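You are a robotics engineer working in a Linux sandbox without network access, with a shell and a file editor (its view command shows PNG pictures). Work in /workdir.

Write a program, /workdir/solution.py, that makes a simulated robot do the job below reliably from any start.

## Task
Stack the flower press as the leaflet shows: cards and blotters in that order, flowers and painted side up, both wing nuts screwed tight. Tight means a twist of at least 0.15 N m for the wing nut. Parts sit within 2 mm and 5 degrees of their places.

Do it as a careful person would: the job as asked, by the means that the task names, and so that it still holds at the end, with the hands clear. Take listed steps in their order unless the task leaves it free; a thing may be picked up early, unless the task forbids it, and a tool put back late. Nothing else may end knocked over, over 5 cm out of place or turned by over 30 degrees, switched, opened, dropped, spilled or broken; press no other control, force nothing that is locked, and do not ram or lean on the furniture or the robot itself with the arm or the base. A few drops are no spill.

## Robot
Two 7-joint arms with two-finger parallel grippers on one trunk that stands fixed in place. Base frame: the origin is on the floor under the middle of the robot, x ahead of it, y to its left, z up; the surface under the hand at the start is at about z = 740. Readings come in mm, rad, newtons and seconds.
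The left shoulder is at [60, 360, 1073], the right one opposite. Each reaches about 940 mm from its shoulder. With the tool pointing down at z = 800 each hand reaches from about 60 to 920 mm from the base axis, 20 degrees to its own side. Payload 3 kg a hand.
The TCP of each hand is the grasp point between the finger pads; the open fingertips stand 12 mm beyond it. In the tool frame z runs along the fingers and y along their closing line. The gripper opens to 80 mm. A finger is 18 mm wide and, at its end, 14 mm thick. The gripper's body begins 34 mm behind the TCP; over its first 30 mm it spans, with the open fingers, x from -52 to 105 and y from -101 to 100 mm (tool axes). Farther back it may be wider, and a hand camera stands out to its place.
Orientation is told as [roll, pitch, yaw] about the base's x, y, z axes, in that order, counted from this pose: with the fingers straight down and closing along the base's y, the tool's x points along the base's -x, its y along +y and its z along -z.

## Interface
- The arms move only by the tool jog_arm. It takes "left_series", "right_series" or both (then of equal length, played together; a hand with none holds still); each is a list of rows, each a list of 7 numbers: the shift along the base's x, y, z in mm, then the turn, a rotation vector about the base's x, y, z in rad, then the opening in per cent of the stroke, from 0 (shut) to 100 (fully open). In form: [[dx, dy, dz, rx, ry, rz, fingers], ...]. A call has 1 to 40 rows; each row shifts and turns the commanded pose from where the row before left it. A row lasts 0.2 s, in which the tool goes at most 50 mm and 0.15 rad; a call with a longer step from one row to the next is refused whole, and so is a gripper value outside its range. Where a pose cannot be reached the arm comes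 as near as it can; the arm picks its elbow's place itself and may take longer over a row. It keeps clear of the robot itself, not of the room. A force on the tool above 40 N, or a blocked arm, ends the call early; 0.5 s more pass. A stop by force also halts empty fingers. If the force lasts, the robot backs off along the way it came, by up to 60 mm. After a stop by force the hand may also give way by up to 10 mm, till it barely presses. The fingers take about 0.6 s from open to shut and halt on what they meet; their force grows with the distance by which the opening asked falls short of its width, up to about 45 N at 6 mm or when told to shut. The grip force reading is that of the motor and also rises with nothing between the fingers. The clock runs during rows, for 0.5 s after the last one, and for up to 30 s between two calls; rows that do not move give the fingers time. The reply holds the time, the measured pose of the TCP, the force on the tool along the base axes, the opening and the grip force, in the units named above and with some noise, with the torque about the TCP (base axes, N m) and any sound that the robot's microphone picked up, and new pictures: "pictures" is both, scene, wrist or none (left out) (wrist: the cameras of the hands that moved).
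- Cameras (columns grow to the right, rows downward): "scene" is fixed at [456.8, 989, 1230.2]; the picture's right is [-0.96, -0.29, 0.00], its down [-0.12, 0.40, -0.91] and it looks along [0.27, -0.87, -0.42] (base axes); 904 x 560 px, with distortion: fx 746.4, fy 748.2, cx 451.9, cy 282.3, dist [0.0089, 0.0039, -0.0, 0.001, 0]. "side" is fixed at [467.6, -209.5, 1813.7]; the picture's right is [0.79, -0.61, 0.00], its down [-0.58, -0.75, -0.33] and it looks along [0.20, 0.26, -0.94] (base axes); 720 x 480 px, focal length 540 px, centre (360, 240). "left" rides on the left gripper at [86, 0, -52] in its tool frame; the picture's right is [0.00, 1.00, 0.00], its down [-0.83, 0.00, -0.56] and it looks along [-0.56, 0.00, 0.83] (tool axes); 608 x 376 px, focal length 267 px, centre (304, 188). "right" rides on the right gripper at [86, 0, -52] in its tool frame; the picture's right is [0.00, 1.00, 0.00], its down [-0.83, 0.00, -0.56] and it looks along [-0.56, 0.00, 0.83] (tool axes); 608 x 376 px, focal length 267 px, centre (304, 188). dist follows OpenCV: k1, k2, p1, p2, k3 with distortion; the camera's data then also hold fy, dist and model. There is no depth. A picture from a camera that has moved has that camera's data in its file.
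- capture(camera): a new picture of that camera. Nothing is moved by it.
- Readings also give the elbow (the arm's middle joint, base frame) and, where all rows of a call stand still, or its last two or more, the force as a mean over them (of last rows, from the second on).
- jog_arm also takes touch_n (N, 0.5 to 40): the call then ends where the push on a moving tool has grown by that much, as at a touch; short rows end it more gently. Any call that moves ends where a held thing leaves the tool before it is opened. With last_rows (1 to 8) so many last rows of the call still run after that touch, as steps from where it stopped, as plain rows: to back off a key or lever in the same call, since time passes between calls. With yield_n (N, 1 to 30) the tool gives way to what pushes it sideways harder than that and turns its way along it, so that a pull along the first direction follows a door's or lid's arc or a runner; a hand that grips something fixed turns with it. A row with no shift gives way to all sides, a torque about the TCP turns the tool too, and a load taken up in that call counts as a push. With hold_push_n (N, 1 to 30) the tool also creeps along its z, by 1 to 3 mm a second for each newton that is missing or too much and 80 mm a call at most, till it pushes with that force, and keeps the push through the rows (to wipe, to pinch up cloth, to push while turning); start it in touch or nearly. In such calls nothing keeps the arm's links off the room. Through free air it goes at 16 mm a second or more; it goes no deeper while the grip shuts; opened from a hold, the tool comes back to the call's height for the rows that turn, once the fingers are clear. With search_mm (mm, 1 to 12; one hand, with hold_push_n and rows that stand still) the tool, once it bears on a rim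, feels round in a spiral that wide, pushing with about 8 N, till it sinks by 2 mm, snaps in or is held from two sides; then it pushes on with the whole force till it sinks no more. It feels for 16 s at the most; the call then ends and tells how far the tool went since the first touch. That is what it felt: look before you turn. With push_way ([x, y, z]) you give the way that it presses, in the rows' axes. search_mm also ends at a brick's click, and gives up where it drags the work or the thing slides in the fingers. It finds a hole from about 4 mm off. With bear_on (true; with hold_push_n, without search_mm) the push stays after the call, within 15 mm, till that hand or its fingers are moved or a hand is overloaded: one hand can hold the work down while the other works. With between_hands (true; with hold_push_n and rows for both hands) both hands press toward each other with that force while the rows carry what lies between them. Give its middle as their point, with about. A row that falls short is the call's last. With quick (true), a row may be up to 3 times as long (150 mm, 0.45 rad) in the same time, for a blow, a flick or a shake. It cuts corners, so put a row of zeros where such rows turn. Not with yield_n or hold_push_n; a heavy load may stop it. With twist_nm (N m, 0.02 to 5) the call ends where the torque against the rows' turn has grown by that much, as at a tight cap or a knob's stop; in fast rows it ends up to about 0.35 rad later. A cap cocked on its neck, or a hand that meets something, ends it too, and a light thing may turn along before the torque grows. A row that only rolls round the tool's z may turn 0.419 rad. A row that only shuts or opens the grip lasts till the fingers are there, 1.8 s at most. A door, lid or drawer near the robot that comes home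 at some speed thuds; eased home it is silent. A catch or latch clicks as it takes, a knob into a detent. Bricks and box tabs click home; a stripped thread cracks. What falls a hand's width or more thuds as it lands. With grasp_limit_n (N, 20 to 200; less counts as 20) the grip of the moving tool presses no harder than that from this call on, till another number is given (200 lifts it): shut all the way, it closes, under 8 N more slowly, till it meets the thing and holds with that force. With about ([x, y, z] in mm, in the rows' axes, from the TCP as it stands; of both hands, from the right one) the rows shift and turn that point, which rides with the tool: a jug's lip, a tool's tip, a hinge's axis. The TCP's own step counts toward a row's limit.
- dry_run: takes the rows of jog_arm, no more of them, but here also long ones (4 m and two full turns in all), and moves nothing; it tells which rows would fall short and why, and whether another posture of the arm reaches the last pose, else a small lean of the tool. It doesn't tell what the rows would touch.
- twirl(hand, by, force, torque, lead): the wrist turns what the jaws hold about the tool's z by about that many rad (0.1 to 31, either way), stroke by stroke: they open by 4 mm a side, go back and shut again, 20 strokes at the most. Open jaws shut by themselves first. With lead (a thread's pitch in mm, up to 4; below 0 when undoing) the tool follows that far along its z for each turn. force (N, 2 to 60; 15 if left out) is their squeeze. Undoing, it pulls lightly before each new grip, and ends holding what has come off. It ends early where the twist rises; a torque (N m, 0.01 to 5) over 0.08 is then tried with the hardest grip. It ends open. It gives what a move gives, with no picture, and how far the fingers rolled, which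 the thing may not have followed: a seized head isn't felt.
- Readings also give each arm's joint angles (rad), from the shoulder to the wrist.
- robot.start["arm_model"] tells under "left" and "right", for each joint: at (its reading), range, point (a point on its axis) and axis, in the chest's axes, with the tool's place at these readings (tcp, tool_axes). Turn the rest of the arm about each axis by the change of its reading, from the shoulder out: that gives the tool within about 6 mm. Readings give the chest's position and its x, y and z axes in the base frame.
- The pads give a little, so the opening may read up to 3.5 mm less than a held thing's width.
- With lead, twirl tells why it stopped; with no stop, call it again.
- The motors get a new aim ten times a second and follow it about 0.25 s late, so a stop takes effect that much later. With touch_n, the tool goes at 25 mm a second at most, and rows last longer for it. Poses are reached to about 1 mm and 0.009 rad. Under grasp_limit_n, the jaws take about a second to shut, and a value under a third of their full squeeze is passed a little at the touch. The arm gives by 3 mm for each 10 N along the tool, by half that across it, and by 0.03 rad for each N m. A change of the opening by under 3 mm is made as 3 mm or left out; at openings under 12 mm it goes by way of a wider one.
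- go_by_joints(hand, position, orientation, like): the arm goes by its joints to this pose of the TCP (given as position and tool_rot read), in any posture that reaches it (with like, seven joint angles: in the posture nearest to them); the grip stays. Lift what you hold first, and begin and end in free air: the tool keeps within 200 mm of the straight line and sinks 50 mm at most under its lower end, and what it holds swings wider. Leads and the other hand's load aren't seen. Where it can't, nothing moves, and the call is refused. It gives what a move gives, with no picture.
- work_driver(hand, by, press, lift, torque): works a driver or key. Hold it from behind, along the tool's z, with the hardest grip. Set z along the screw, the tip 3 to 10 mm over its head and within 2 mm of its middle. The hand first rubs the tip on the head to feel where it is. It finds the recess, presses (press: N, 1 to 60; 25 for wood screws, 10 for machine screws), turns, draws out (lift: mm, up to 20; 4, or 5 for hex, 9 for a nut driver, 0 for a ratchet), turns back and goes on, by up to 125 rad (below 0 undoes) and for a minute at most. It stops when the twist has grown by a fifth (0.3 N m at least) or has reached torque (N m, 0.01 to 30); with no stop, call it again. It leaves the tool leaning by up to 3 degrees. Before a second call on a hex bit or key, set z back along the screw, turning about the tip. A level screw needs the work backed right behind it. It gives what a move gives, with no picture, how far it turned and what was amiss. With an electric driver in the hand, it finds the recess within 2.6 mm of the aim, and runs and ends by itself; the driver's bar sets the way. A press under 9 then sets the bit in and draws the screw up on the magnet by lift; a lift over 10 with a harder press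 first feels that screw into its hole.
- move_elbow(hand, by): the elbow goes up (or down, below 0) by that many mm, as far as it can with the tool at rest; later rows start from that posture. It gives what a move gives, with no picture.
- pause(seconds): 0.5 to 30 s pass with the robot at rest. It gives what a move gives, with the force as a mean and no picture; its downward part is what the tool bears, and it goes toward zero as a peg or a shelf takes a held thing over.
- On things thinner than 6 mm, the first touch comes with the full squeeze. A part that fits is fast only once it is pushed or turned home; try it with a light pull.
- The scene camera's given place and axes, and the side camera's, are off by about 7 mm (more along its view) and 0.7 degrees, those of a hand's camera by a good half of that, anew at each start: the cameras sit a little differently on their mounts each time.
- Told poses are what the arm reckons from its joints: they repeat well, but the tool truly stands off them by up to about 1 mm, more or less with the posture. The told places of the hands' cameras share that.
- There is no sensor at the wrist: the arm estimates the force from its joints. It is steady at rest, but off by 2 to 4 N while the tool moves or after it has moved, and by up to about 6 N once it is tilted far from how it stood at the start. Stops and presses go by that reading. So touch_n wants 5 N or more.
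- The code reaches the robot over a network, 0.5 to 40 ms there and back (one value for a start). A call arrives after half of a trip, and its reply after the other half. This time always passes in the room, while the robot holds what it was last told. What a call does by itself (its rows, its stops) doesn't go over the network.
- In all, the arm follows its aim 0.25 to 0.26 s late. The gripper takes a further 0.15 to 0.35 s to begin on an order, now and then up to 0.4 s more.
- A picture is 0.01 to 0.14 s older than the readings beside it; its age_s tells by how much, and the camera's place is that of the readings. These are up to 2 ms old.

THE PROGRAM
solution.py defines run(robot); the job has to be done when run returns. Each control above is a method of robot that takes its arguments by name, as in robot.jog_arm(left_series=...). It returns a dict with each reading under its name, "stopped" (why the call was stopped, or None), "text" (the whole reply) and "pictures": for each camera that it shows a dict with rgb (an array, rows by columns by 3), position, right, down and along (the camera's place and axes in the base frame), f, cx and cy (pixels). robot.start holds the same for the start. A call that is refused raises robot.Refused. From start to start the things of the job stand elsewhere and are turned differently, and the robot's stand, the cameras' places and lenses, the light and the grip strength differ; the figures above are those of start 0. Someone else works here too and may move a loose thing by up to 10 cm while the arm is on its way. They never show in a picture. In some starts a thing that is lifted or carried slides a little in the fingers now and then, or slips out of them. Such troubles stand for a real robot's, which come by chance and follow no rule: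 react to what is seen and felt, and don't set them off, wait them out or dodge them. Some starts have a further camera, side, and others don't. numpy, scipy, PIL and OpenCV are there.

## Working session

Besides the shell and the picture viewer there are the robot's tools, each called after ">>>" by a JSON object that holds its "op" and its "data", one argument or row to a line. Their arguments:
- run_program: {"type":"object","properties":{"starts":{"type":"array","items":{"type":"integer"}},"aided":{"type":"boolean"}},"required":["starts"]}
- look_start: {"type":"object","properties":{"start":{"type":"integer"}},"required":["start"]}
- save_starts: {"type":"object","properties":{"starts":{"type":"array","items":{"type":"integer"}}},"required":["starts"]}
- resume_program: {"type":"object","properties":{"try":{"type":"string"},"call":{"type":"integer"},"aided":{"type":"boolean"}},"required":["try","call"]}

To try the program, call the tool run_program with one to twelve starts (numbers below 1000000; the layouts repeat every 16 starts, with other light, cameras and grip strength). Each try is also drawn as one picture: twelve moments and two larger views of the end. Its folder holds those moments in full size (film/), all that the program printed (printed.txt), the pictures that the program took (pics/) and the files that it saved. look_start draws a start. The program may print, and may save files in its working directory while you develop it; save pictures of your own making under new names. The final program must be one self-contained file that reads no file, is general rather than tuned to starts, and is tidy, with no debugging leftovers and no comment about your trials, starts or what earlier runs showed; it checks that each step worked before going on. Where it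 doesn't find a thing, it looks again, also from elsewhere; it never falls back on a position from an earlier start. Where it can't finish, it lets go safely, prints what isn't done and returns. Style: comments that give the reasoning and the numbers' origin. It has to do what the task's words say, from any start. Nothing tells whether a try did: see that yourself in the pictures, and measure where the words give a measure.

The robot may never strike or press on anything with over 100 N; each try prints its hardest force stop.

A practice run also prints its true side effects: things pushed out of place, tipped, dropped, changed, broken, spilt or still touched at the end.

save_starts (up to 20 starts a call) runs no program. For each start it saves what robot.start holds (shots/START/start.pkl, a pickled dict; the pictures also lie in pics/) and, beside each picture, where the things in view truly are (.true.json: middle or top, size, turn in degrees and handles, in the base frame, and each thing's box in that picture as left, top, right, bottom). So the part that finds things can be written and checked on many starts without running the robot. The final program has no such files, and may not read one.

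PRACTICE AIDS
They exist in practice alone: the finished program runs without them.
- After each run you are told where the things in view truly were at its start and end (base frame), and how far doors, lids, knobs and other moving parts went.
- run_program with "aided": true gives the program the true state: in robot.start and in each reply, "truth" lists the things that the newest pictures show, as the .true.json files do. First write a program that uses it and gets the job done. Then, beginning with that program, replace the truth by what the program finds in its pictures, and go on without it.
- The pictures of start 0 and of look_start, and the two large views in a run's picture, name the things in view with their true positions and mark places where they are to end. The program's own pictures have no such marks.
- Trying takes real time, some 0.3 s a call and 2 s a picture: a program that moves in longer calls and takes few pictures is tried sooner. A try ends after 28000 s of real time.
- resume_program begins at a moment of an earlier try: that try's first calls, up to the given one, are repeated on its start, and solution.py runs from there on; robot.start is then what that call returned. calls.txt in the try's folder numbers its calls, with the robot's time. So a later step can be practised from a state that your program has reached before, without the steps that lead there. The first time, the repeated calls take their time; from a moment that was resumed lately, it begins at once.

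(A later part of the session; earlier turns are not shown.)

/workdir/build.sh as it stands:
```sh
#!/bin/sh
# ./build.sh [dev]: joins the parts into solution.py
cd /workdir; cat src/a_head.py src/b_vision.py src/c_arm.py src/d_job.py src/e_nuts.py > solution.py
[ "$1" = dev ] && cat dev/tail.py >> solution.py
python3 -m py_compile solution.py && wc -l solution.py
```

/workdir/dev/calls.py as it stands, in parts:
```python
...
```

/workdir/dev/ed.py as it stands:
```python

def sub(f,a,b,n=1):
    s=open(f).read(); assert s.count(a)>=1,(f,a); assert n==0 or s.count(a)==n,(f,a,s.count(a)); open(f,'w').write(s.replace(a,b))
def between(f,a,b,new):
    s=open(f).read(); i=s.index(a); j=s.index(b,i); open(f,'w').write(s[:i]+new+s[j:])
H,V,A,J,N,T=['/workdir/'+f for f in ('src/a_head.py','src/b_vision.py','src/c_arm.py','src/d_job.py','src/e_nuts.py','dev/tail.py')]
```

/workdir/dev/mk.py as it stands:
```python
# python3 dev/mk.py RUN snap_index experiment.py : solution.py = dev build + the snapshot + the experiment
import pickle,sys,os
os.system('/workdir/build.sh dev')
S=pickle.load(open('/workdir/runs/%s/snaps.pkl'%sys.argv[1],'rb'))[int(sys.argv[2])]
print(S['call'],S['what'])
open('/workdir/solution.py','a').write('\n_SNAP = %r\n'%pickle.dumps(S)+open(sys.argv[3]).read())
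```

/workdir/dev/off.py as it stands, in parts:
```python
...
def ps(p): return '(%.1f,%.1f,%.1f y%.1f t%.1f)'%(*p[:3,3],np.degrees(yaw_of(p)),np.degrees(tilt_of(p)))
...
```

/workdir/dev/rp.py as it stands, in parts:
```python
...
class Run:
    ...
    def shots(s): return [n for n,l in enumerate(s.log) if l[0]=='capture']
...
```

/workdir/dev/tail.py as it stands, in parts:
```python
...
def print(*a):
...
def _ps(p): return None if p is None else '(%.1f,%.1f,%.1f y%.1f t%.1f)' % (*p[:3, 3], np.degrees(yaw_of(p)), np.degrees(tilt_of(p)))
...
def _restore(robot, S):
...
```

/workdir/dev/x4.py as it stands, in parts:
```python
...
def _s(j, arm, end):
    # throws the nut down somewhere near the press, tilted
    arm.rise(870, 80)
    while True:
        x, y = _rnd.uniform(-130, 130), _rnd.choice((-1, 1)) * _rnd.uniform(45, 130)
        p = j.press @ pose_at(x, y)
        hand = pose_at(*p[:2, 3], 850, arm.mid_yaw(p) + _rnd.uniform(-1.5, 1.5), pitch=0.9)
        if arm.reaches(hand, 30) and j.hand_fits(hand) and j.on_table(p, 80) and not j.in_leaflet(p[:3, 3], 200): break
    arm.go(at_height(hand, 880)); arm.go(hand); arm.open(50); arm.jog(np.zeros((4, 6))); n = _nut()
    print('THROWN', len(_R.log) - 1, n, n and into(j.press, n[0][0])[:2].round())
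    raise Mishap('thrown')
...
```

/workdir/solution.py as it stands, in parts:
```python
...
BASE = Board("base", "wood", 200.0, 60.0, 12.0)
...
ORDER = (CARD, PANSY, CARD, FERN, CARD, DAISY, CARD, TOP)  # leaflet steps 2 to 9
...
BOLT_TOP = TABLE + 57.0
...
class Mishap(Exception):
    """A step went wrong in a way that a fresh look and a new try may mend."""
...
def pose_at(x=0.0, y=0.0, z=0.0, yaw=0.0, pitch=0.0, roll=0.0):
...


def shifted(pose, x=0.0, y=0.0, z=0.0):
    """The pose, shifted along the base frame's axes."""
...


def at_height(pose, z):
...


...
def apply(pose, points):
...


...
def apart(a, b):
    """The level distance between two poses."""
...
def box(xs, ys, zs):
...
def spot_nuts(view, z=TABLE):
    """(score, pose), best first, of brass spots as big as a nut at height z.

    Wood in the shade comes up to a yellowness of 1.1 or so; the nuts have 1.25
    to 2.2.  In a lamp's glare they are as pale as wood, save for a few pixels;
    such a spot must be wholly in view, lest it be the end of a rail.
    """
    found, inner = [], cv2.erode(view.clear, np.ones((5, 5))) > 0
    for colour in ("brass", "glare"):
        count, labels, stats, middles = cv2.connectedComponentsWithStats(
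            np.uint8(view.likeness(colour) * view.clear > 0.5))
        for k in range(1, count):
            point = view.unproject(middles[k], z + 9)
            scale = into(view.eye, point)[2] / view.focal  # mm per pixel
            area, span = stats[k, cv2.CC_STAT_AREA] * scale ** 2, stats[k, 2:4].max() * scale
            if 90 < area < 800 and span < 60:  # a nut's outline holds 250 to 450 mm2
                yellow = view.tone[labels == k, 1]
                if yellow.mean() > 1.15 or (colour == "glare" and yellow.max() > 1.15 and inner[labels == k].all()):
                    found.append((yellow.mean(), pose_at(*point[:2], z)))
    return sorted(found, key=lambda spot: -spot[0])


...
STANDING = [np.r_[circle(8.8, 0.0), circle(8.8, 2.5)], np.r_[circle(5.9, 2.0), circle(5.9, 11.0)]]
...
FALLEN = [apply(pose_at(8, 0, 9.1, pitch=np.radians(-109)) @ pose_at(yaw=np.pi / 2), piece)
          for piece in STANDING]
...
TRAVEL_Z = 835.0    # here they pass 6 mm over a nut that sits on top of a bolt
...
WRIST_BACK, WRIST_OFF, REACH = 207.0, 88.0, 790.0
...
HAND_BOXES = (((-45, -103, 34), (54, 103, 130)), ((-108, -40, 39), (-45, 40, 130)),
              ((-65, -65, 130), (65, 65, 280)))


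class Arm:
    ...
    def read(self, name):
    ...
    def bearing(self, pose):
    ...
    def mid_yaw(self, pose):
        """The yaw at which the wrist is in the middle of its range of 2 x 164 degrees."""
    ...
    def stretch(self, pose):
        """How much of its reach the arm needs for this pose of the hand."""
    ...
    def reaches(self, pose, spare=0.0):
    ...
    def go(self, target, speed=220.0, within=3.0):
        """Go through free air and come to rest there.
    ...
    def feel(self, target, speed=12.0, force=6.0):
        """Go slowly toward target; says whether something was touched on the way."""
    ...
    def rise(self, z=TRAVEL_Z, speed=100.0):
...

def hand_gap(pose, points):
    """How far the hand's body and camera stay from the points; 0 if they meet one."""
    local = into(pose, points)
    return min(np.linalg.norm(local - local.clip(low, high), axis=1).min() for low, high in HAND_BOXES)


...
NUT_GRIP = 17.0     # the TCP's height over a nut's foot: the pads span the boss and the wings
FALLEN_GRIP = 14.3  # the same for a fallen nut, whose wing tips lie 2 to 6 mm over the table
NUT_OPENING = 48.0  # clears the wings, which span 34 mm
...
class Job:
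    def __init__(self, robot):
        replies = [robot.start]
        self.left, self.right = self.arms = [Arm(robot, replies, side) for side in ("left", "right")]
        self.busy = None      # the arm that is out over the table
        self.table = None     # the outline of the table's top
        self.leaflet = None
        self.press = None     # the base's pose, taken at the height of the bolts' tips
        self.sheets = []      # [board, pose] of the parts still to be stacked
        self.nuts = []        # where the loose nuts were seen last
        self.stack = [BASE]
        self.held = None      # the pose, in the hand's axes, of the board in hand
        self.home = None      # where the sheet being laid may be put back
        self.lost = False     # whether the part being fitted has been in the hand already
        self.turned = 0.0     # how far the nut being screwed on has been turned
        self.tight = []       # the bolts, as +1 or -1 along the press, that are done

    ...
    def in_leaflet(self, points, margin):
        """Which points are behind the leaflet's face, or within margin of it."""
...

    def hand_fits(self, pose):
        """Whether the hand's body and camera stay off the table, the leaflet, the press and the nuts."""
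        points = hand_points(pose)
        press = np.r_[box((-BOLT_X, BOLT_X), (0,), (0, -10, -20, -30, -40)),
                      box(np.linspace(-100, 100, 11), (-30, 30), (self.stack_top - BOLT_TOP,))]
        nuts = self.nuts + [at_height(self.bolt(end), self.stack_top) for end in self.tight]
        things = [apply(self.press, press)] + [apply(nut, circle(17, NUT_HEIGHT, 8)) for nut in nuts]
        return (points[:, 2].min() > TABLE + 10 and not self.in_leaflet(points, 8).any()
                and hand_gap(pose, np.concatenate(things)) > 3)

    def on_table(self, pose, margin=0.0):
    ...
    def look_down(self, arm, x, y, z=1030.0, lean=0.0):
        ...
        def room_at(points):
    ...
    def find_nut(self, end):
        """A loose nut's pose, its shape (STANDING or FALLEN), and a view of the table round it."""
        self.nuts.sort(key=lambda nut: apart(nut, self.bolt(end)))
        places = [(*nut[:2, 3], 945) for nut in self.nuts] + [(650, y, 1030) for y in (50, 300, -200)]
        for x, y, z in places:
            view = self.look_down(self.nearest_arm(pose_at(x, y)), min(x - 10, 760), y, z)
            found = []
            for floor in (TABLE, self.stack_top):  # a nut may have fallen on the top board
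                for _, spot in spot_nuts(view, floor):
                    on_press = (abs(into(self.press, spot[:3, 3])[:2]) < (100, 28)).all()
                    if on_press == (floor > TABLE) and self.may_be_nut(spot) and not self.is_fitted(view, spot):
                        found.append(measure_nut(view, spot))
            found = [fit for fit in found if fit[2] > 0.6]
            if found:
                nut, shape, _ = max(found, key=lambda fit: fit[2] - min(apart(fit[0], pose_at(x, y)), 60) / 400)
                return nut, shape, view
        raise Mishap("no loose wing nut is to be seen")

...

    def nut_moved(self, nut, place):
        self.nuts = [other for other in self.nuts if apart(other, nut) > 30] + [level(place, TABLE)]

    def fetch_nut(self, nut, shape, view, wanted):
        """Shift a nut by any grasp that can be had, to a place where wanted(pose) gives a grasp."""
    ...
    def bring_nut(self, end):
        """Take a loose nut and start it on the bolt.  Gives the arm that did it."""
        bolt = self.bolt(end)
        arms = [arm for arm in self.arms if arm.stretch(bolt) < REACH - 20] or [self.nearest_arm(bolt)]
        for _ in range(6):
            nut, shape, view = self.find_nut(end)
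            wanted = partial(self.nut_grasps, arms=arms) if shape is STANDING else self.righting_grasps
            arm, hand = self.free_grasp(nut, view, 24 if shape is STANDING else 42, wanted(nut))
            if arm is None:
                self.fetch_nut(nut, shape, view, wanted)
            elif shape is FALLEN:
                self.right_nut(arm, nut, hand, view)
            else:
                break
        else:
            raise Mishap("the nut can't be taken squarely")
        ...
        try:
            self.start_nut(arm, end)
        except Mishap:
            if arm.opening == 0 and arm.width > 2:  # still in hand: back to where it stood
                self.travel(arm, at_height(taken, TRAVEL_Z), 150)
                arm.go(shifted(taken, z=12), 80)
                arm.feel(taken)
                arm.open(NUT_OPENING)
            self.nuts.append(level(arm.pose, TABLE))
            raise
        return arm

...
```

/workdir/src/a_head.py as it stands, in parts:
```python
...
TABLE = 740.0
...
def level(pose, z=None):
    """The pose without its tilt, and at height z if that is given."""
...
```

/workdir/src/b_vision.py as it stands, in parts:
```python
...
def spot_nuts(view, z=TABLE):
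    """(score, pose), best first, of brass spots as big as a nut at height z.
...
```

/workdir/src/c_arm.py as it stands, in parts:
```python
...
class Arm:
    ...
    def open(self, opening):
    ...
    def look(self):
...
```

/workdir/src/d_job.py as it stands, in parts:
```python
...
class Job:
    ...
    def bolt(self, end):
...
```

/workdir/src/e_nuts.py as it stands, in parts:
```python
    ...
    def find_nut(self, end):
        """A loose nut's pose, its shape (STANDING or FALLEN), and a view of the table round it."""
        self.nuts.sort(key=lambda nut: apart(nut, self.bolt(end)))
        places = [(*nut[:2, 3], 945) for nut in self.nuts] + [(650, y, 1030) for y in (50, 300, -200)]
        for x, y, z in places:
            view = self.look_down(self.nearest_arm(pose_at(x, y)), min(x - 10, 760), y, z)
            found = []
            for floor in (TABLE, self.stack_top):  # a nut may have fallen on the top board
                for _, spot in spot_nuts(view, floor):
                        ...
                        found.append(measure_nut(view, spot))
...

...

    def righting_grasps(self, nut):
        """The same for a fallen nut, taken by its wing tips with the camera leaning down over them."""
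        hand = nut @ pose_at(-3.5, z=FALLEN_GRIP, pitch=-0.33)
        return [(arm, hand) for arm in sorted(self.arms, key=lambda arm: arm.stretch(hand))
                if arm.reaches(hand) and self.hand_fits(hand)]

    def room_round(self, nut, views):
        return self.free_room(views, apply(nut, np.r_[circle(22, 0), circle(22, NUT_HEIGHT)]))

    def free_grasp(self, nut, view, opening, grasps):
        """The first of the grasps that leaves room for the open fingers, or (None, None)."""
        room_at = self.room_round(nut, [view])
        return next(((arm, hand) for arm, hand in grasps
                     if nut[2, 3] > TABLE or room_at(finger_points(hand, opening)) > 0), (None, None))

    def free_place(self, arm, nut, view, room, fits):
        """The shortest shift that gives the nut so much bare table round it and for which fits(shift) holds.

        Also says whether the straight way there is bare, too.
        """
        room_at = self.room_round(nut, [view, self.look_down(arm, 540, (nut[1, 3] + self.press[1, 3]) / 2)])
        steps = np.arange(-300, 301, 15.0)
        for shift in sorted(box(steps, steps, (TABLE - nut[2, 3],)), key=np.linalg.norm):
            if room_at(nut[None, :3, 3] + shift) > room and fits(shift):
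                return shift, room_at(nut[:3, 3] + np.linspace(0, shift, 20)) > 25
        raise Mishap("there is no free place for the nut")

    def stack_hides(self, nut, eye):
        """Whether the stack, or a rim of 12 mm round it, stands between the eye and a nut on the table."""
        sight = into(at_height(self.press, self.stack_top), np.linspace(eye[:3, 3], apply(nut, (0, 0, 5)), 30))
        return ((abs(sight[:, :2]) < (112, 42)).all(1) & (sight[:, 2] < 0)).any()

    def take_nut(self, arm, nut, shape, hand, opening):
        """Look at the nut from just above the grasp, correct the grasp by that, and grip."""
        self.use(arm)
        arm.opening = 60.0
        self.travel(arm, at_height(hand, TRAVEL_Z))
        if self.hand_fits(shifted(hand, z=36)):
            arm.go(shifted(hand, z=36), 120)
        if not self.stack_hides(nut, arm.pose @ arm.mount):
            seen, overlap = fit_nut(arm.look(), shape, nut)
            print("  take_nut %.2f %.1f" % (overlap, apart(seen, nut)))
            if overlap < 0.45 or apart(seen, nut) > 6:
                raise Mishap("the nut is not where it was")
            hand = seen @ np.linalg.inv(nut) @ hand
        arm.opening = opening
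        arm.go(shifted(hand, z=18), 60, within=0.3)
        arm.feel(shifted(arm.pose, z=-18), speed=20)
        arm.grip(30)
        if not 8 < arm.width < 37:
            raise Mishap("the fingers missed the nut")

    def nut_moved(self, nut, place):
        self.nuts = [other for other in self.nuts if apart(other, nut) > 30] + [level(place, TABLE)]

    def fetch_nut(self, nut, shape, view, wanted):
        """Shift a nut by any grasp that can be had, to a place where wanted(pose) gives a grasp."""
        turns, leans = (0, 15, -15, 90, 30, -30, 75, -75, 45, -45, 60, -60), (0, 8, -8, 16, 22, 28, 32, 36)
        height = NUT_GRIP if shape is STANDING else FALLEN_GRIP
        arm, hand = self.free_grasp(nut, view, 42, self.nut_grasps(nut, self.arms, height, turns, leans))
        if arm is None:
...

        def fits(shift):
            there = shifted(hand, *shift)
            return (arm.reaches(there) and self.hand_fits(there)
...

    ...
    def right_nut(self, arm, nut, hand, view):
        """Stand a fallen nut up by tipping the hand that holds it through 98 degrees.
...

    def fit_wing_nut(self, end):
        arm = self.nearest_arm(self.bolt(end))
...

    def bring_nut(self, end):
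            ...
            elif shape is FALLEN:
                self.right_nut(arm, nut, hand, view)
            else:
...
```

>>> {"op": "resume_program", "data": {
  "try": "027_start25",
  "call": 531,
  "aided": true
}}

```text
start 25: the program ran to its end; ended at 1593 s after 467 calls; force stops 1, the hardest at 40 N; side effects: none; picture: runs/031_start25/film.png
truly, at the start (base frame, mm): press base middle [644.0, 153.0, 768.0], turned 20.0 degrees; press card middle [529.0, 371.0, 756.0], turned -96.0 degrees; pansy blotter middle [699.0, -153.0, 755.0], turned -86.0 degrees; press card middle [615.0, 365.0, 756.0], turned -95.0 degrees; fern blotter middle [527.0, -160.0, 755.0], turned -86.0 degrees; press card middle [700.0, 358.0, 756.0], turned -94.0 degrees; daisy blotter middle [613.0, -156.0, 755.0], turned -88.0 degrees; press card middle [786.0, 352.0, 756.0], turned -93.0 degrees; top board middle [785.0, -149.0, 759.0], turned -87.0 degrees; wing nut middle [791.0, 120.0, 750.0], turned 180.0 degrees; wing nut middle [654.0, -18.0, 750.0], turned -128.0 degrees; drying rest middle [656.0, -155.0, 747.0], turned -87.0 degrees; drying rest middle [657.0, 362.0, 747.0], turned -94.0 degrees
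truly, at the end (base frame, mm): press base middle [625.0, 143.0, 768.0], turned 19.0 degrees; press card middle [626.0, 143.0, 754.0], turned 20.0 degrees; pansy blotter middle [626.0, 143.0, 757.0], turned -160.0 degrees; press card middle [626.0, 143.0, 761.0], turned 20.0 degrees; fern blotter middle [625.0, 143.0, 764.0], turned -161.0 degrees; press card middle [625.0, 143.0, 767.0], turned 19.0 degrees; daisy blotter middle [625.0, 143.0, 771.0], turned -160.0 degrees; press card middle [626.0, 143.0, 774.0], turned 20.0 degrees; top board middle [625.0, 144.0, 781.0], turned -160.0 degrees; wing nut middle [703.0, 170.0, 802.0], turned 74.0 degrees; wing nut middle [481.0, -271.0, 746.0], turned 32.0 degrees; drying rest middle [655.0, -154.0, 747.0], turned -87.0 degrees; drying rest middle [657.0, 362.0, 747.0], turned -94.0 degrees
FETCHED 21 [([599.0, 49.0, 746.0], -132.0, 109)]
RIGHTED 41 [([604.0, 7.0, 746.0], -13.0, 115)] [614.  35.]
RIGHTED 60 [([647.0, -270.0, 746.0], 9.0, 109)] [ 650. -292.]
RIGHTED 80 [([639.0, -258.0, 746.0], 167.0, 115)] [ 646. -286.]
FETCHED 100 [([639.0, -154.0, 746.0], 167.0, 115)]
RIGHTED 121 [([614.0, -34.0, 746.0], 141.0, 109)] [624. -19.]
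MISHAP 122 the nut can't be taken squarely [([614.0, -34.0, 746.0], 141.0, 109)]
RIGHTED 144 [([619.0, -256.0, 746.0], 167.0, 115)] [ 614. -287.]
FETCHED 164 [([530.0, -271.0, 746.0], 167.0, 109)]
RIGHTED 185 [([494.0, -47.0, 746.0], 112.0, 115)] [514. -31.]
RIGHTED 206 [([564.0, -262.0, 746.0], -172.0, 115)] [ 571. -287.]
RIGHTED 226 [([560.0, -270.0, 746.0], 9.0, 109)] [ 564. -294.]
RIGHTED 244 [([561.0, -264.0, 746.0], 171.0, 115)] [ 560. -286.]
MISHAP 245 the nut can't be taken squarely [([561.0, -264.0, 746.0], 171.0, 115)]
RIGHTED 266 [([541.0, -273.0, 746.0], 4.0, 115)] [ 546. -295.]
FETCHED 286 [([541.0, -268.0, 746.0], 7.0, 115)]
RIGHTED 306 [([522.0, -266.0, 746.0], -168.0, 109)] [ 526. -284.]
MISHAP 319 no loose wing nut is to be seen [([522.0, -266.0, 746.0], -168.0, 109)]
MISHAP 333 no loose wing nut is to be seen [([522.0, -266.0, 746.0], -168.0, 109)]
MISHAP 347 no loose wing nut is to be seen [([522.0, -266.0, 746.0], -168.0, 109)]
MISHAP 361 no loose wing nut is to be seen [([522.0, -266.0, 746.0], -168.0, 109)]
MISHAP 375 no loose wing nut is to be seen [([522.0, -266.0, 746.0], -168.0, 109)]
MISHAP 389 no loose wing nut is to be seen [([522.0, -266.0, 746.0], -168.0, 109)]
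RIGHTED 410 [([481.0, -271.0, 746.0], 32.0, 115)] [ 492. -297.]
MISHAP 423 no loose wing nut is to be seen [([481.0, -271.0, 746.0], 32.0, 115)]
MISHAP 437 no loose wing nut is to be seen [([481.0, -271.0, 746.0], 32.0, 115)]
MISHAP 451 no loose wing nut is to be seen [([481.0, -271.0, 746.0], 32.0, 115)]
MISHAP 465 no loose wing nut is to be seen [([481.0, -271.0, 746.0], 32.0, 115)]
END t=1593 calls=468
```

```bash
cd /workdir && grep -c . runs/031_start25/trace.txt; python3 - <<'EOF'
import pickle
L=pickle.load(open('/workdir/runs/031_start25/log.pkl','rb'))
for n,(a,k,r) in enumerate(L):
    if r.get('stopped'): print(n,r['stopped'][:170])
EOF
python3 dev/calls.py 031_start25 28 42 nut | cut -c1-260
cat > dev/x5.py <<'EOF'

def _nut():
    _R.capture(camera='scene')
    T = _R.log[-1][2]['truth']; T = T['things'] if isinstance(T, dict) else T
    return [(t['centre'], t['yaw'], t['tilt']) for t in T if 'nut' in t['name'] and np.hypot(*(np.array(t['centre'][:2]) - _J.bolt(1)[:2, 3])) > 10]
def _wrap(name):
    f = getattr(Arm, name)
    def g(arm, *a, **k):
        r = f(arm, *a, **k)
        if _on: 
            arm.look(); T = _R.log[-1][2]['truth']; T = T['things'] if isinstance(T, dict) else T
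            print(name, len(_R.log) - 1, _ps(arm.pose), arm.width, [(t['centre'], t['yaw'], t['tilt']) for t in T if 'nut' in t['name'] and t['centre'][0] < 690])
        return r
    setattr(Arm, name, g)
for _n in ('grip', 'go', 'feel', 'open'): _wrap(_n)
_on = False
_tn = Job.take_nut
def _t(j, *a):
    global _on
    _tn(j, *a); _on = True
Job.take_nut = _t
def _run(robot):
    global _J, _on
    _J = j = _restore(robot, pickle.loads(_SNAP)); j.nuts = [level(j.busy.pose, TABLE)]
    nut, shape, view = j.find_nut(-1)
    arm, hand = j.free_grasp(nut, view, 42, j.righting_grasps(nut))
    j.right_nut(arm, nut, hand, view)
EOF
python3 dev/mk.py 027_start25 10 dev/x5.py; sed -n '/capture/p' runs/031_start25/calls.txt | sed -n '/^55[0-9]/p'
```

```text
88
53 stopped in row 5 (right hand): the force on the tool changed by as much as was asked; the commanded pose now lies on the row's line, as far along as the tool got
73 stopped in row 5 (right hand): the force on the tool changed by as much as was asked; the commanded pose now lies on the row's line, as far along as the tool got
98 stopped in row 4 (right hand): the force on the tool changed by as much as was asked; the commanded pose now lies on the row's line, as far along as the tool got
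199 stopped in row 5 (right hand): the force on the tool passed its limit at 40 N (the readings are from after the stop); the commanded pose is now the measured one
284 stopped in row 4 (right hand): the force on the tool changed by as much as was asked; the commanded pose now lies on the row's line, as far along as the tool got
28 l 3 [-1.5, 0.4, -45.0, -0.0] 75 [] [600.5, 47.1, 790.5] 2.384 F [-0.4, -1.0, -0.2] tw -0.18 w 60.3  ([703, 170, 802], 74, 0), ([599, 49, 746], -132, 109)
29 capture [([703.0, 170.0, 802.0], 74.0, 0), ([599.0, 49.0, 746.0], -132.0, 109)]
30 l 3 [1.0, -0.6, -18.2, -0.1] 52 [] [601.6, 46.4, 772.1] 2.328 F [-0.9, 0.4, 1.3] tw -0.11 w 41.8  ([703, 170, 802], 74, 0), ([599, 49, 746], -132, 109)
31 l 2 [-0.1, 0.1, 0.2, 0.0] 52 [] [601.7, 46.5, 772.2] 2.337 F [-1.1, 0.8, 0.7] tw -0.01 w 41.8  ([703, 170, 802], 74, 0), ([599, 49, 746], -132, 109)
32 l 2 [-0.2, -0.0, 0.1, -0.0] 52 [] [601.7, 46.6, 772.1] 2.327 F [-0.8, -0.3, 0.6] tw -0.08 w 41.8  ([703, 170, 802], 74, 0), ([599, 49, 746], -132, 109)
33 l 2 [-0.2, -0.1, 0.2, 0.0] 52 [] [601.7, 46.5, 772.2] 2.329 F [-0.2, -0.4, 0.3] tw -0.1 w 41.8  ([703, 170, 802], 74, 0), ([599, 49, 746], -132, 109)
34 l 5 [0.0, 0.0, -18.0, 0.0] 52 [6.0] [601.6, 46.2, 754.4] 2.329 F [0.8, -1.0, 2.0] tw -0.09 w 41.8  ([703, 170, 802], 74, 0), ([599, 49, 746], -132, 109)
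35 l 3 [0.0, 0.0, 0.0, 0.0] 0 [30] [601.3, 46.2, 754.4] 2.328 F [-0.1, 0.0, -0.1] tw -0.14 w 32.9  ([703, 170, 802], 74, 0), ([599, 49, 746], -133, 109)
36 l 13 [0.0, 0.0, 135.6, 0.0] 0 [] [601.0, 46.1, 889.5] 2.328 F [-1.0, -0.3, -0.8] tw -0.15 w 32.9  ([703, 170, 802], 74, 0), ([599, 49, 881], -133, 109)
37 l 24 [12.6, -11.4, 0.5, 1.0] 0 [] [612.9, 34.0, 890.3] -2.082 F [0.7, -2.1, -0.8] tw 0.0 w 32.9  ([703, 170, 802], 74, 0), ([618, 42, 888], -36, 11)
38 l 5 [0.7, 0.7, -56.7, -0.0] 0 [] [613.4, 35.6, 833.3] -2.096 F [0.3, -1.8, 0.6] tw 0.13 w 32.9  ([703, 170, 802], 74, 0), ([618, 44, 831], -36, 11)
39 l 8 [0.2, -0.9, -29.7, 0.0] 0 [6.0] [613.6, 35.1, 803.7] -2.095 F [0.9, -2.2, 0.0] tw 0.21 w 32.9  ([703, 170, 802], 74, 0), ([618, 43, 802], -36, 11)
40 l 3 [0.0, 0.0, 0.0, 0.0] 60 [] [613.5, 35.1, 803.5] -2.095 F [1.0, -2.2, 0.2] tw 0.21 w 47.7  ([703, 170, 802], 74, 0), ([604, 7, 746], -13, 115)
41 l 6 [0.0, 0.0, 86.5, 0.0] 60 [] [613.4, 35.0, 890.3] -2.096 F [1.3, -2.1, -3.5] tw 0.11 w 47.7  ([703, 170, 802], 74, 0), ([604, 7, 746], -13, 115)
1695 solution.py
510 screw a wing nut on
553 861.8 s capture
555 864.6 s capture
557 866.6 s capture
```

>>> {"op": "resume_program", "data": {
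  "try": "031_start25",
  "call": 552,
  "aided": true
}}

```text
start 25: the program ran to its end; ended at 897 s after 27 calls; force stops 0; side effects: none; picture: runs/032_start25/film.png
truly, at the start (base frame, mm): press base middle [644.0, 153.0, 768.0], turned 20.0 degrees; press card middle [529.0, 371.0, 756.0], turned -96.0 degrees; pansy blotter middle [699.0, -153.0, 755.0], turned -86.0 degrees; press card middle [615.0, 365.0, 756.0], turned -95.0 degrees; fern blotter middle [527.0, -160.0, 755.0], turned -86.0 degrees; press card middle [700.0, 358.0, 756.0], turned -94.0 degrees; daisy blotter middle [613.0, -156.0, 755.0], turned -88.0 degrees; press card middle [786.0, 352.0, 756.0], turned -93.0 degrees; top board middle [785.0, -149.0, 759.0], turned -87.0 degrees; wing nut middle [791.0, 120.0, 750.0], turned 180.0 degrees; wing nut middle [654.0, -18.0, 750.0], turned -128.0 degrees; drying rest middle [656.0, -155.0, 747.0], turned -87.0 degrees; drying rest middle [657.0, 362.0, 747.0], turned -94.0 degrees
truly, at the end (base frame, mm): press base middle [625.0, 143.0, 768.0], turned 19.0 degrees; press card middle [626.0, 143.0, 754.0], turned 20.0 degrees; pansy blotter middle [626.0, 143.0, 757.0], turned -160.0 degrees; press card middle [626.0, 143.0, 761.0], turned 20.0 degrees; fern blotter middle [625.0, 143.0, 764.0], turned -161.0 degrees; press card middle [625.0, 143.0, 767.0], turned 19.0 degrees; daisy blotter middle [625.0, 143.0, 771.0], turned -160.0 degrees; press card middle [626.0, 143.0, 774.0], turned 20.0 degrees; top board middle [625.0, 144.0, 781.0], turned -160.0 degrees; wing nut middle [703.0, 170.0, 802.0], turned 74.0 degrees; wing nut middle [604.0, 5.0, 746.0], turned -14.0 degrees; drying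 rest middle [655.0, -154.0, 747.0], turned -87.0 degrees; drying rest middle [657.0, 362.0, 747.0], turned -94.0 degrees; leaflet middle [992.0, 96.0, 873.0], turned -97.0 degrees
go 17 (600.4,47.4,890.2 y135.0 t19.1) 32.9 [([599.0, 49.0, 882.0], -132.0, 109)]
go 19 (614.1,33.4,890.2 y-120.4 t79.0) 32.9 [([618.0, 41.0, 889.0], -35.0, 11)]
go 21 (613.7,35.1,832.9 y-120.3 t79.4) 32.9 [([618.0, 42.0, 832.0], -35.0, 11)]
feel 23 (614.3,34.3,803.3 y-120.8 t79.0) 32.9 [([619.0, 41.0, 803.0], -35.0, 11)]
open 25 (614.3,34.3,803.4 y-120.8 t79.0) 48.1 [([604.0, 5.0, 746.0], -14.0, 115)]
go 27 (614.1,33.9,890.1 y-121.0 t78.9) 48.1 [([604.0, 5.0, 746.0], -14.0, 115)]
END t=897 calls=28
```

```bash
cd /workdir && python3 dev/calls.py 031_start25 194 203 nut | cut -c1-260 | sed 's/(\[703[^)]*), //'; python3 dev/calls.py 031_start25 53 55 nut | cut -c1-260| sed 's/(\[703[^)]*), //'; grep -n -A3 "RIGHTED 185" runs/031_start25/trace.txt | cut -c1-150; sed -n '/RIGHTED 306/,/MISHAP 319/p' runs/031_start25/trace.txt | cut -c1-150; cd dev;  cat > v1.py <<'EOF'
from rp import *
r=Run('031_start25')
ns=[n for n in r.shots() if r.log[n][1]['camera']!='scene']
a=[n for n in ns if n<199][-1]; b=[n for n in ns if 306<n<319]
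print(a,b)
for n in b[:3]:
    v=r.view(n); print(n,ps(v.hand),[(round(float(s),2),ps(p)) for s,p in spot_nuts(v)])
ims=[r.view(n).raw for n in [a]+b[:3]]
cv2.imwrite('/tmp/o.png',np.vstack([np.hstack(ims[:2]),np.hstack(ims[2:])])[...,::-1])
EOF
python3 v1.py
```

```text
194 capture [([494.0, -47.0, 746.0], 112.0, 115)]
195 r 3 [-1.1, -0.8, -17.5, 0.1] 52 [] [490.8, -48.0, 773.0] 0.449 F [-1.0, 1.5, 1.6] tw -0.13 w 42.2  ([494, -47, 746], 112, 115)
196 r 2 [0.7, -0.5, -0.7, -0.0] 52 [] [492.1, -48.5, 772.1] 0.447 F [-0.5, 0.6, 1.1] tw -0.05 w 42.2  ([494, -47, 746], 112, 115)
197 r 2 [-0.6, -0.0, 0.2, 0.0] 52 [] [492.1, -48.6, 772.0] 0.447 F [-0.4, 0.6, 1.0] tw -0.04 w 42.2  ([494, -47, 746], 112, 115)
198 r 2 [-0.6, 0.1, 0.3, 0.0] 52 [] [490.6, -48.8, 772.1] 0.447 F [-0.9, 1.7, 1.5] tw -0.12 w 42.2  ([494, -47, 746], 112, 115)
199 r 5 [0.0, 0.0, -18.0, 0.0] 52 [6.0] [490.5, -48.9, 754.7] 0.447 F [-0.1, 1.2, 0.6] tw -0.06 w 42.2 stopped in row 5 ( ([494, -47, 746], 112, 115)
200 r 3 [0.0, 0.0, 0.0, 0.0] 0 [30] [490.5, -48.9, 754.7] 0.447 F [-1.2, 1.8, 0.4] tw -0.07 w 32.9  ([495, -47, 746], 113, 115)
201 r 13 [0.0, 0.0, 135.3, 0.0] 0 [] [489.7, -49.3, 890.5] 0.447 F [-0.5, 0.9, -0.1] tw -0.22 w 32.9  ([494, -47, 882], 113, 115)
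202 r 21 [81.0, -237.3, -0.5, 0.7] 0 [] [571.9, -287.0, 890.1] 1.705 F [-2.5, 0.6, 1.2] tw 0.36 w 32.9  ([573, -296, 887], -171, 17)
53 r 5 [0.0, 0.0, -18.0, 0.0] 52 [6.0] [603.6, 3.5, 754.8] 1.361 F [-0.5, 0.1, 2.9] tw -0.08 w 41.8 stopped in row 5 ( ([604, 7, 746], -13, 115)
54 r 3 [0.0, 0.0, 0.0, 0.0] 0 [30] [603.5, 3.5, 754.8] 1.36 F [-1.0, -0.6, 1.7] tw -0.03 w 32.9  ([604, 8, 746], -13, 114)
44:RIGHTED 185 [([494.0, -47.0, 746.0], 112.0, 115)] [514. -31.]
45-[189 t1146] measure_nut (495.7,-46.6,740.0 y21.4 t0.0) FALLEN q0.67
46-  take_nut 0.81 1.2
47-[206 t1174] right_nut (570.7,-286.6,740.0 y98.2 t0.0)
RIGHTED 306 [([522.0, -266.0, 746.0], -168.0, 109)] [ 526. -284.]
[311 t1356] measure_nut (523.1,-266.9,740.0 y-76.3 t0.0) FALLEN q0.58
MISHAP 319 no loose wing nut is to be seen [([522.0, -266.0, 746.0], -168.0, 109)]
194 [309, 311, 314, 316]
309 (516.2,-284.7,945.2 y0.0 t0.0) []
311 (604.5,-286.8,944.5 y0.1 t0.0) [(0.46, '(527.1,-268.4,740.0 y0.0 t0.0)')]
314 (640.5,51.0,1030.5 y-0.1 t0.4) [(1.59, '(728.5,190.3,740.0 y0.0 t0.0)'), (1.44, '(730.2,192.3,740.0 y0.0 t0.0)')]
```

View /tmp/o.png

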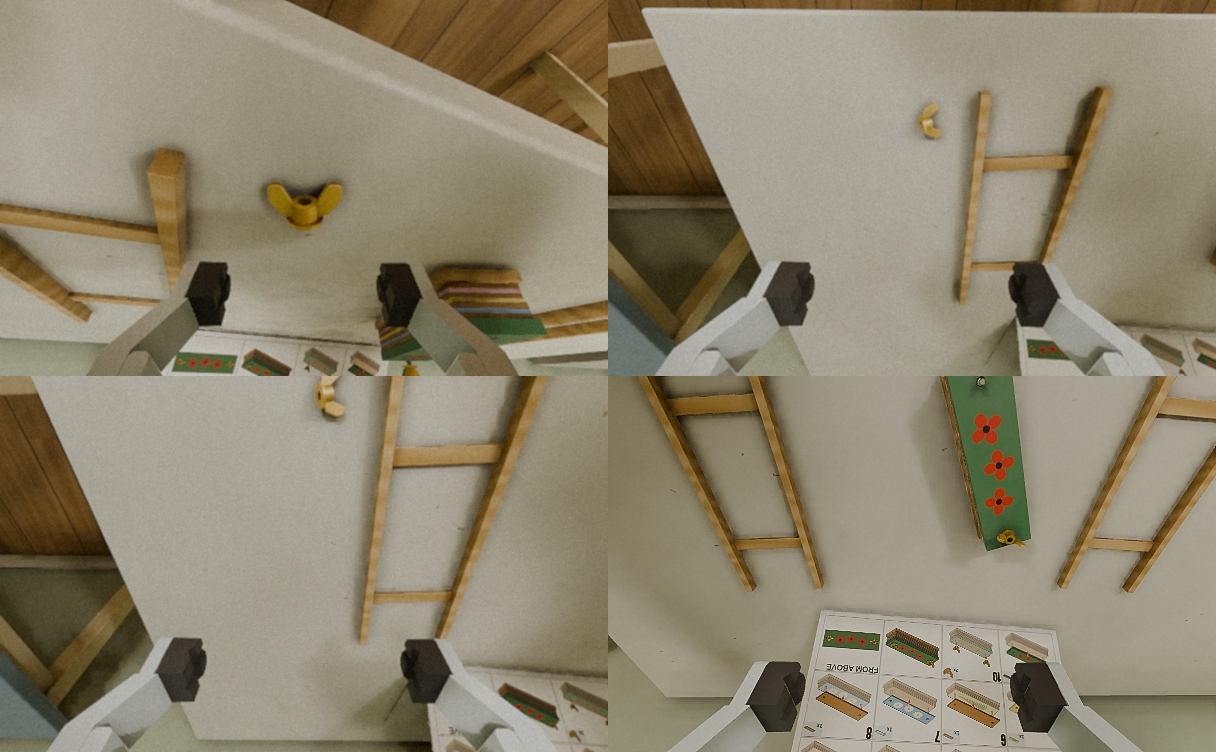

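```bash
cd /workdir && cat > /tmp/e.py <<'EOF'
exec(open('/workdir/dev/ed.py').read())
sub(V,"yellow.max() > 1.15 and inner","yellow.max() > 0.7 and inner")
sub(V,"In a lamp's glare they are as pale as wood, save for a few pixels;\n    such a spot must be wholly in view, lest it be the end of a rail.","In a lamp's glare they are as pale as wood; such a spot must be\n    wholly in view, lest it be the end of a rail.")
sub(N,"        places = [(*nut[:2, 3], 945) for nut in self.nuts] + [(650, y, 1030) for y in (50, 300, -200)]\n",
"        places = [(*nut[:2, 3], 945) for nut in self.nuts] + list(box((500, 700), (50, 330, -230), (1000,)))\n")
between(N,"    def righting_grasps(","    def room_round(",'''    def righting_grasps(self, nut):
        """The same for a fallen nut, taken by its wing tips with the camera leaning down over them."""
        hand = nut @ pose_at(-7.5, z=FALLEN_GRIP + 0.8, pitch=-0.25)
        return [(arm, hand) for arm in sorted(self.arms, key=lambda arm: arm.stretch(hand))
                if arm.reaches(hand) and self.hand_fits(hand) and self.perch(arm) is not None]

    def perch(self, arm):
        """A hand pose, tipped by 75 degrees, that stands such a nut on the top board; or None.

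        Only there is the nut high enough for the hand's body to miss the
        table.  The hand leans sideways to the arm, which lifts the wrist.
        """
        for swing in np.radians([0, 12, -12, 24, -24, 36, -36]):
            for side in (-arm.sign, arm.sign):
                for spot in apply(at_height(self.press, self.stack_top), box((0, 36, -36), (0, 13, -13), (0,))):
                    yaw = arm.bearing(self.press) + side * np.pi / 2 + swing
                    hand = pose_at(*spot, yaw) @ pose_at(6, z=17.5, pitch=np.radians(75))
                    if (arm.reaches(hand, spare=20) and self.hand_fits(hand, HAND_BOXES + (FINGER_BOX,))
                            and not self.in_leaflet(apply(hand, (0, 0, WRIST_BACK)), 100)):
                        return hand
        return None

''')
between(N,"    def free_place(","    def stack_hides(","")
between(N,"        def fits(shift):\n            there = shifted(hand, *shift)","    def fit_wing_nut(",'''        room_at = self.room_round(nut, [view, self.look_down(arm, 540, (nut[1, 3] + self.press[1, 3]) / 2)])

        def moved(pose, move):
            """The pose after the nut's move: a shift by x, y, z and a turn."""
            return shifted(nut, *move[:3]) @ pose_at(yaw=move[3]) @ np.linalg.inv(nut) @ pose

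        def fits(move):
            return (room_at(nut[None, :3, 3] + move[:3]) > 38
                    and arm.reaches(moved(hand, move)) and self.hand_fits(moved(hand, move))
                    and all(any(wanted(moved(held, move + (x, y, 0, yaw))))
                            for x, y, yaw in box((-8, 8), (-8, 8), (-0.3, 0.3))))

        steps = np.arange(-300, 301, 15.0)
        moves = np.insert(box(steps, steps, (0, 0.8, -0.8)), 2, TABLE - nut[2, 3], axis=1)
        move = next(filter(fits, sorted(moves, key=lambda move: np.hypot(*move[:2]) + 150 * abs(move[3]))), None)
        if move is None:
            raise Mishap("there is no free place for the nut")
        self.take_nut(arm, nut, shape, hand, 42.0)
        hand, way = arm.pose, np.linspace(0, move, 20)
        # Where nothing is in the way it skims the table, so that a slip leaves it standing.
        skim = room_at(nut[:3, 3] + way[:, :3]) > 25 and all(self.hand_fits(moved(hand, step)) for step in way)
        high, there = hand[2, 3] + 5 if skim else TRAVEL_Z, moved(hand, move)
        arm.go(at_height(hand, high), 60)
        arm.go(at_height(there, high), 80)
        arm.go(shifted(there, z=5), 60)
        arm.feel(there, speed=8)
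        arm.open(NUT_OPENING)
        arm.rise()
        self.nut_moved(nut, there)

    def right_nut(self, arm, nut, hand):
        """Stand a fallen nut on the top board.

        The hand turns it back to 20 or 25 degrees from upright; it settles on its flange from up to 45.
        """
        there = self.perch(arm)
        self.take_nut(arm, nut, FALLEN, hand, 42.0)
        arm.rise(880, 60)
        arm.go(at_height(there, 880), 120)
        arm.go(shifted(there, z=12), 60, within=0.8)
        arm.feel(shifted(there, z=-3), speed=6, force=5)
        arm.open(42)
        arm.rise(880)
        self.nut_moved(nut, there)

''')
sub(N,"self.right_nut(arm, nut, hand, view)","self.right_nut(arm, nut, hand)")
sub(N,"arm.feel(shifted(arm.pose, z=-18), speed=20)","arm.feel(shifted(arm.pose, z=-18), speed=20 if shape is STANDING else 8)")
sub(A,"((-65, -65, 130), (65, 65, 280)))","((-65, -65, 130), (65, 65, 280)))\nFINGER_BOX = ((-10, -36, -12), (10, 36, 34))  # both fingers, open for a wing nut")
sub(A,"def hand_gap(pose, points):\n    \"\"\"How far the hand's body and camera stay from the points; 0 if they meet one.\"\"\"","def hand_gap(pose, boxes, points):\n    \"\"\"How far the hand's boxes stay from the points; 0 if they meet one.\"\"\"")
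sub(A,"axis=1).min() for low, high in HAND_BOXES)","axis=1).min() for low, high in boxes)")
sub(J,"def hand_fits(self, pose):\n        \"\"\"Whether the hand's body and camera stay off","def hand_fits(self, pose, boxes=HAND_BOXES):\n        \"\"\"Whether the hand's boxes stay off")
sub(J,"hand_gap(pose, np.concatenate(things))","hand_gap(pose, boxes, np.concatenate(things))")
sub(J,"FALLEN_GRIP = 14.3 ","FALLEN_GRIP = 14.5 ")
EOF
python3 /tmp/e.py; sed -n '/def fetch_nut/,/def fits/p' src/e_nuts.py; python3 dev/mk.py 027_start25 10 dev/x4.py; echo "_SEED='a'; _N=12" >> solution.py
```

```text
    def fetch_nut(self, nut, shape, view, wanted):
        """Shift a nut by any grasp that can be had, to a place where wanted(pose) gives a grasp."""
        turns, leans = (0, 15, -15, 90, 30, -30, 75, -75, 45, -45, 60, -60), (0, 8, -8, 16, 22, 28, 32, 36)
        height = NUT_GRIP if shape is STANDING else FALLEN_GRIP
        arm, hand = self.free_grasp(nut, view, 42, self.nut_grasps(nut, self.arms, height, turns, leans))
        if arm is None:
            raise Mishap("there is no room to take the nut")
        # The closing pads swing wings that are a little off into line, and else pinch their tips.
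        off = wrap(yaw_of(hand) - yaw_of(nut), np.pi)
        held = nut @ pose_at(yaw=off if abs(off) < 0.93 else 0.0)

        room_at = self.room_round(nut, [view, self.look_down(arm, 540, (nut[1, 3] + self.press[1, 3]) / 2)])

        def moved(pose, move):
            """The pose after the nut's move: a shift by x, y, z and a turn."""
            return shifted(nut, *move[:3]) @ pose_at(yaw=move[3]) @ np.linalg.inv(nut) @ pose

        def fits(move):
1697 solution.py
510 screw a wing nut on
```

```bash
cd /workdir && cat > /tmp/e.py <<'EOF'
exec(open('/workdir/dev/ed.py').read())
sub(N,"def righting_grasps(self, nut):","def righting_grasps(self, nut, arms):")
sub(N,"""sorted(self.arms, key=lambda arm: arm.stretch(hand))
                if arm.reaches(hand) and self.hand_fits(hand) and self.perch(arm) is not None]""","""sorted(arms, key=lambda arm: arm.stretch(hand))
                if arm.reaches(hand) and self.hand_fits(hand)]""")
sub(N,"""            wanted = partial(self.nut_grasps, arms=arms) if shape is STANDING else self.righting_grasps
""","""            if shape is STANDING:
                wanted = partial(self.nut_grasps, arms=arms)
            else:
                wanted = partial(self.righting_grasps, arms=[arm for arm in self.arms if self.perch(arm) is not None])
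""")
sub(N,"else 0.0)\n\n        room_at","else 0.0)\n        room_at")
sub('/workdir/dev/x4.py',"and j.on_table(p, 80)","and j.on_table(p, 60)")
sub('/workdir/dev/x4.py',"hand = pose_at(*p[:2, 3], 850, arm.mid_yaw(p) + _rnd.uniform(-1.5, 1.5), pitch=0.9)","hand = pose_at(*p[:2, 3], 850, arm.mid_yaw(p) + _rnd.uniform(-1.5, 1.5), pitch=0.4, roll=0.25)")
EOF
python3 /tmp/e.py; python3 dev/mk.py 027_start25 10 dev/x4.py; echo "_SEED='a'; _N=12" >> solution.py
```

```text
1699 solution.py
510 screw a wing nut on
```

>>> {"op": "resume_program", "data": {
  "try": "027_start25",
  "call": 531,
  "aided": true
}}

```text
start 25: the program ran to its end; ended at 930 s after 91 calls; force stops 0; side effects: none; picture: runs/033_start25/film.png
truly, at the start (base frame, mm): press base middle [644.0, 153.0, 768.0], turned 20.0 degrees; press card middle [529.0, 371.0, 756.0], turned -96.0 degrees; pansy blotter middle [699.0, -153.0, 755.0], turned -86.0 degrees; press card middle [615.0, 365.0, 756.0], turned -95.0 degrees; fern blotter middle [527.0, -160.0, 755.0], turned -86.0 degrees; press card middle [700.0, 358.0, 756.0], turned -94.0 degrees; daisy blotter middle [613.0, -156.0, 755.0], turned -88.0 degrees; press card middle [786.0, 352.0, 756.0], turned -93.0 degrees; top board middle [785.0, -149.0, 759.0], turned -87.0 degrees; wing nut middle [791.0, 120.0, 750.0], turned 180.0 degrees; wing nut middle [654.0, -18.0, 750.0], turned -128.0 degrees; drying rest middle [656.0, -155.0, 747.0], turned -87.0 degrees; drying rest middle [657.0, 362.0, 747.0], turned -94.0 degrees
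truly, at the end (base frame, mm): press base middle [625.0, 143.0, 768.0], turned 19.0 degrees; press card middle [626.0, 143.0, 754.0], turned 20.0 degrees; pansy blotter middle [626.0, 143.0, 757.0], turned -160.0 degrees; press card middle [626.0, 143.0, 761.0], turned 20.0 degrees; fern blotter middle [625.0, 143.0, 764.0], turned -161.0 degrees; press card middle [625.0, 143.0, 767.0], turned 19.0 degrees; daisy blotter middle [625.0, 143.0, 771.0], turned -160.0 degrees; press card middle [626.0, 143.0, 774.0], turned 20.0 degrees; top board middle [625.0, 144.0, 781.0], turned -160.0 degrees; wing nut middle [703.0, 170.0, 802.0], turned 74.0 degrees; wing nut middle [600.0, 48.0, 746.0], turned -135.0 degrees; drying rest middle [655.0, -154.0, 747.0], turned -87.0 degrees; drying rest middle [657.0, 362.0, 747.0], turned -94.0 degrees
FETCHED 18 [([600.0, 48.0, 746.0], -135.0, 109)]
MISHAP 23 there is no free place for the nut [([600.0, 48.0, 746.0], -135.0, 109)]
MISHAP 29 there is no free place for the nut [([600.0, 48.0, 746.0], -135.0, 109)]
MISHAP 35 there is no free place for the nut [([600.0, 48.0, 746.0], -135.0, 109)]
MISHAP 41 there is no free place for the nut [([600.0, 48.0, 746.0], -135.0, 109)]
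MISHAP 47 there is no free place for the nut [([600.0, 48.0, 746.0], -135.0, 109)]
MISHAP 53 there is no free place for the nut [([600.0, 48.0, 746.0], -135.0, 109)]
MISHAP 59 there is no free place for the nut [([600.0, 48.0, 746.0], -135.0, 109)]
MISHAP 65 there is no free place for the nut [([600.0, 48.0, 746.0], -135.0, 109)]
MISHAP 71 there is no free place for the nut [([600.0, 48.0, 746.0], -135.0, 109)]
MISHAP 77 there is no free place for the nut [([600.0, 48.0, 746.0], -135.0, 109)]
MISHAP 83 there is no free place for the nut [([600.0, 48.0, 746.0], -135.0, 109)]
MISHAP 89 there is no free place for the nut [([600.0, 48.0, 746.0], -135.0, 109)]
END t=930 calls=92
```

```bash
cd /workdir && cat > /tmp/e.py <<'EOF'
exec(open('/workdir/dev/ed.py').read())
sub(N,'''            found = [fit for fit in found if fit[2] > 0.6]
''','''            found = [fit for fit in found if fit[2] > 0.6]
            self.nuts = [other for other in self.nuts if apart(other, pose_at(x, y)) > 1]
''')
sub(N,'''                return nut, shape, view
''','''                self.nuts = [nut] + [other for other in self.nuts if apart(other, nut) > 30]
                return nut, shape, view
''')
between(N,"    def nut_moved(","    def fetch_nut(","")
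sub(N,"self.nut_moved(nut, there)","self.nuts[0] = there",2)
sub(N,'''        self.nuts = [other for other in self.nuts if apart(other, nut) > 30]
        try:''','''        try:''')
sub(N,'''            self.nuts.append(level(arm.pose, TABLE))
            raise
''','''            self.nuts[0] = arm.pose
            raise
        del self.nuts[0]
''')
sub(J,"nuts = self.nuts + [at_height","nuts = [level(nut, TABLE) for nut in self.nuts[1:]]\n        nuts += [at_height")
sub(J,"# where the loose nuts were seen last","# where the loose nuts were seen last, the one being worked on first")
sub(J,"the leaflet, the press and the nuts.","the leaflet, the press and the other nuts.")
EOF
python3 /tmp/e.py; ./build.sh; cat > dev/t_perch.py <<'EOF'
import pickle,sys,glob; sys.path.insert(0,'/workdir')
from solution import *
class R: start=pickle.load(open('/workdir/shots/25/start.pkl','rb'))
j=Job(R); j.stack=[BASE,*ORDER]
j.leaflet=pose_at(900,100,TABLE)
for xy in ((625,143),(700,0),(720,150),(560,200)):
  for tight in ([],[1]):
    j.tight=tight; s=''
    for yaw in range(-180,180,15):
        j.press=pose_at(*xy,BOLT_TOP,np.radians(yaw)); s+=''.join(a.side[0] if j.perch(a) is not None else '.' for a in j.arms)+' '
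    print(xy,len(tight),s)
EOF
python3 dev/t_perch.py
```

```text
1636 solution.py
(625, 143) 0 l. lr .r .r .r .r .r l. l. l. l. l. l. lr .r .r .r .r .r l. l. l. l. l. 
(625, 143) 1 l. lr .. .. .r .r .r .. l. l. l. l. l. lr .r .r .r .r .r l. l. l. l. l. 
(700, 0) 0 .. lr .r .r .r .r lr l. l. l. l. lr .. lr .r .r .r .r lr l. l. l. l. lr 
(700, 0) 1 .. lr .r .r .r .r .r l. l. l. l. l. .. .r .r .r .r .r l. l. l. l. l. lr 
(720, 150) 0 l. l. l. .. .r .r .. l. l. l. l. l. l. l. l. .. .r .r .. l. l. l. l. l. 
(720, 150) 1 l. l. l. .. .. .r .. .. l. l. l. l. l. .. .. .. .r .r .. l. l. l. l. l. 
(560, 200) 0 lr l. lr .r .r .r .r lr l. l. l. l. lr l. lr .r .r .r .r lr l. l. l. l. 
(560, 200) 1 lr l. lr .r .r .r .r lr l. l. l. l. l. l. lr .r .r .r .r l. l. l. l. l. 
```

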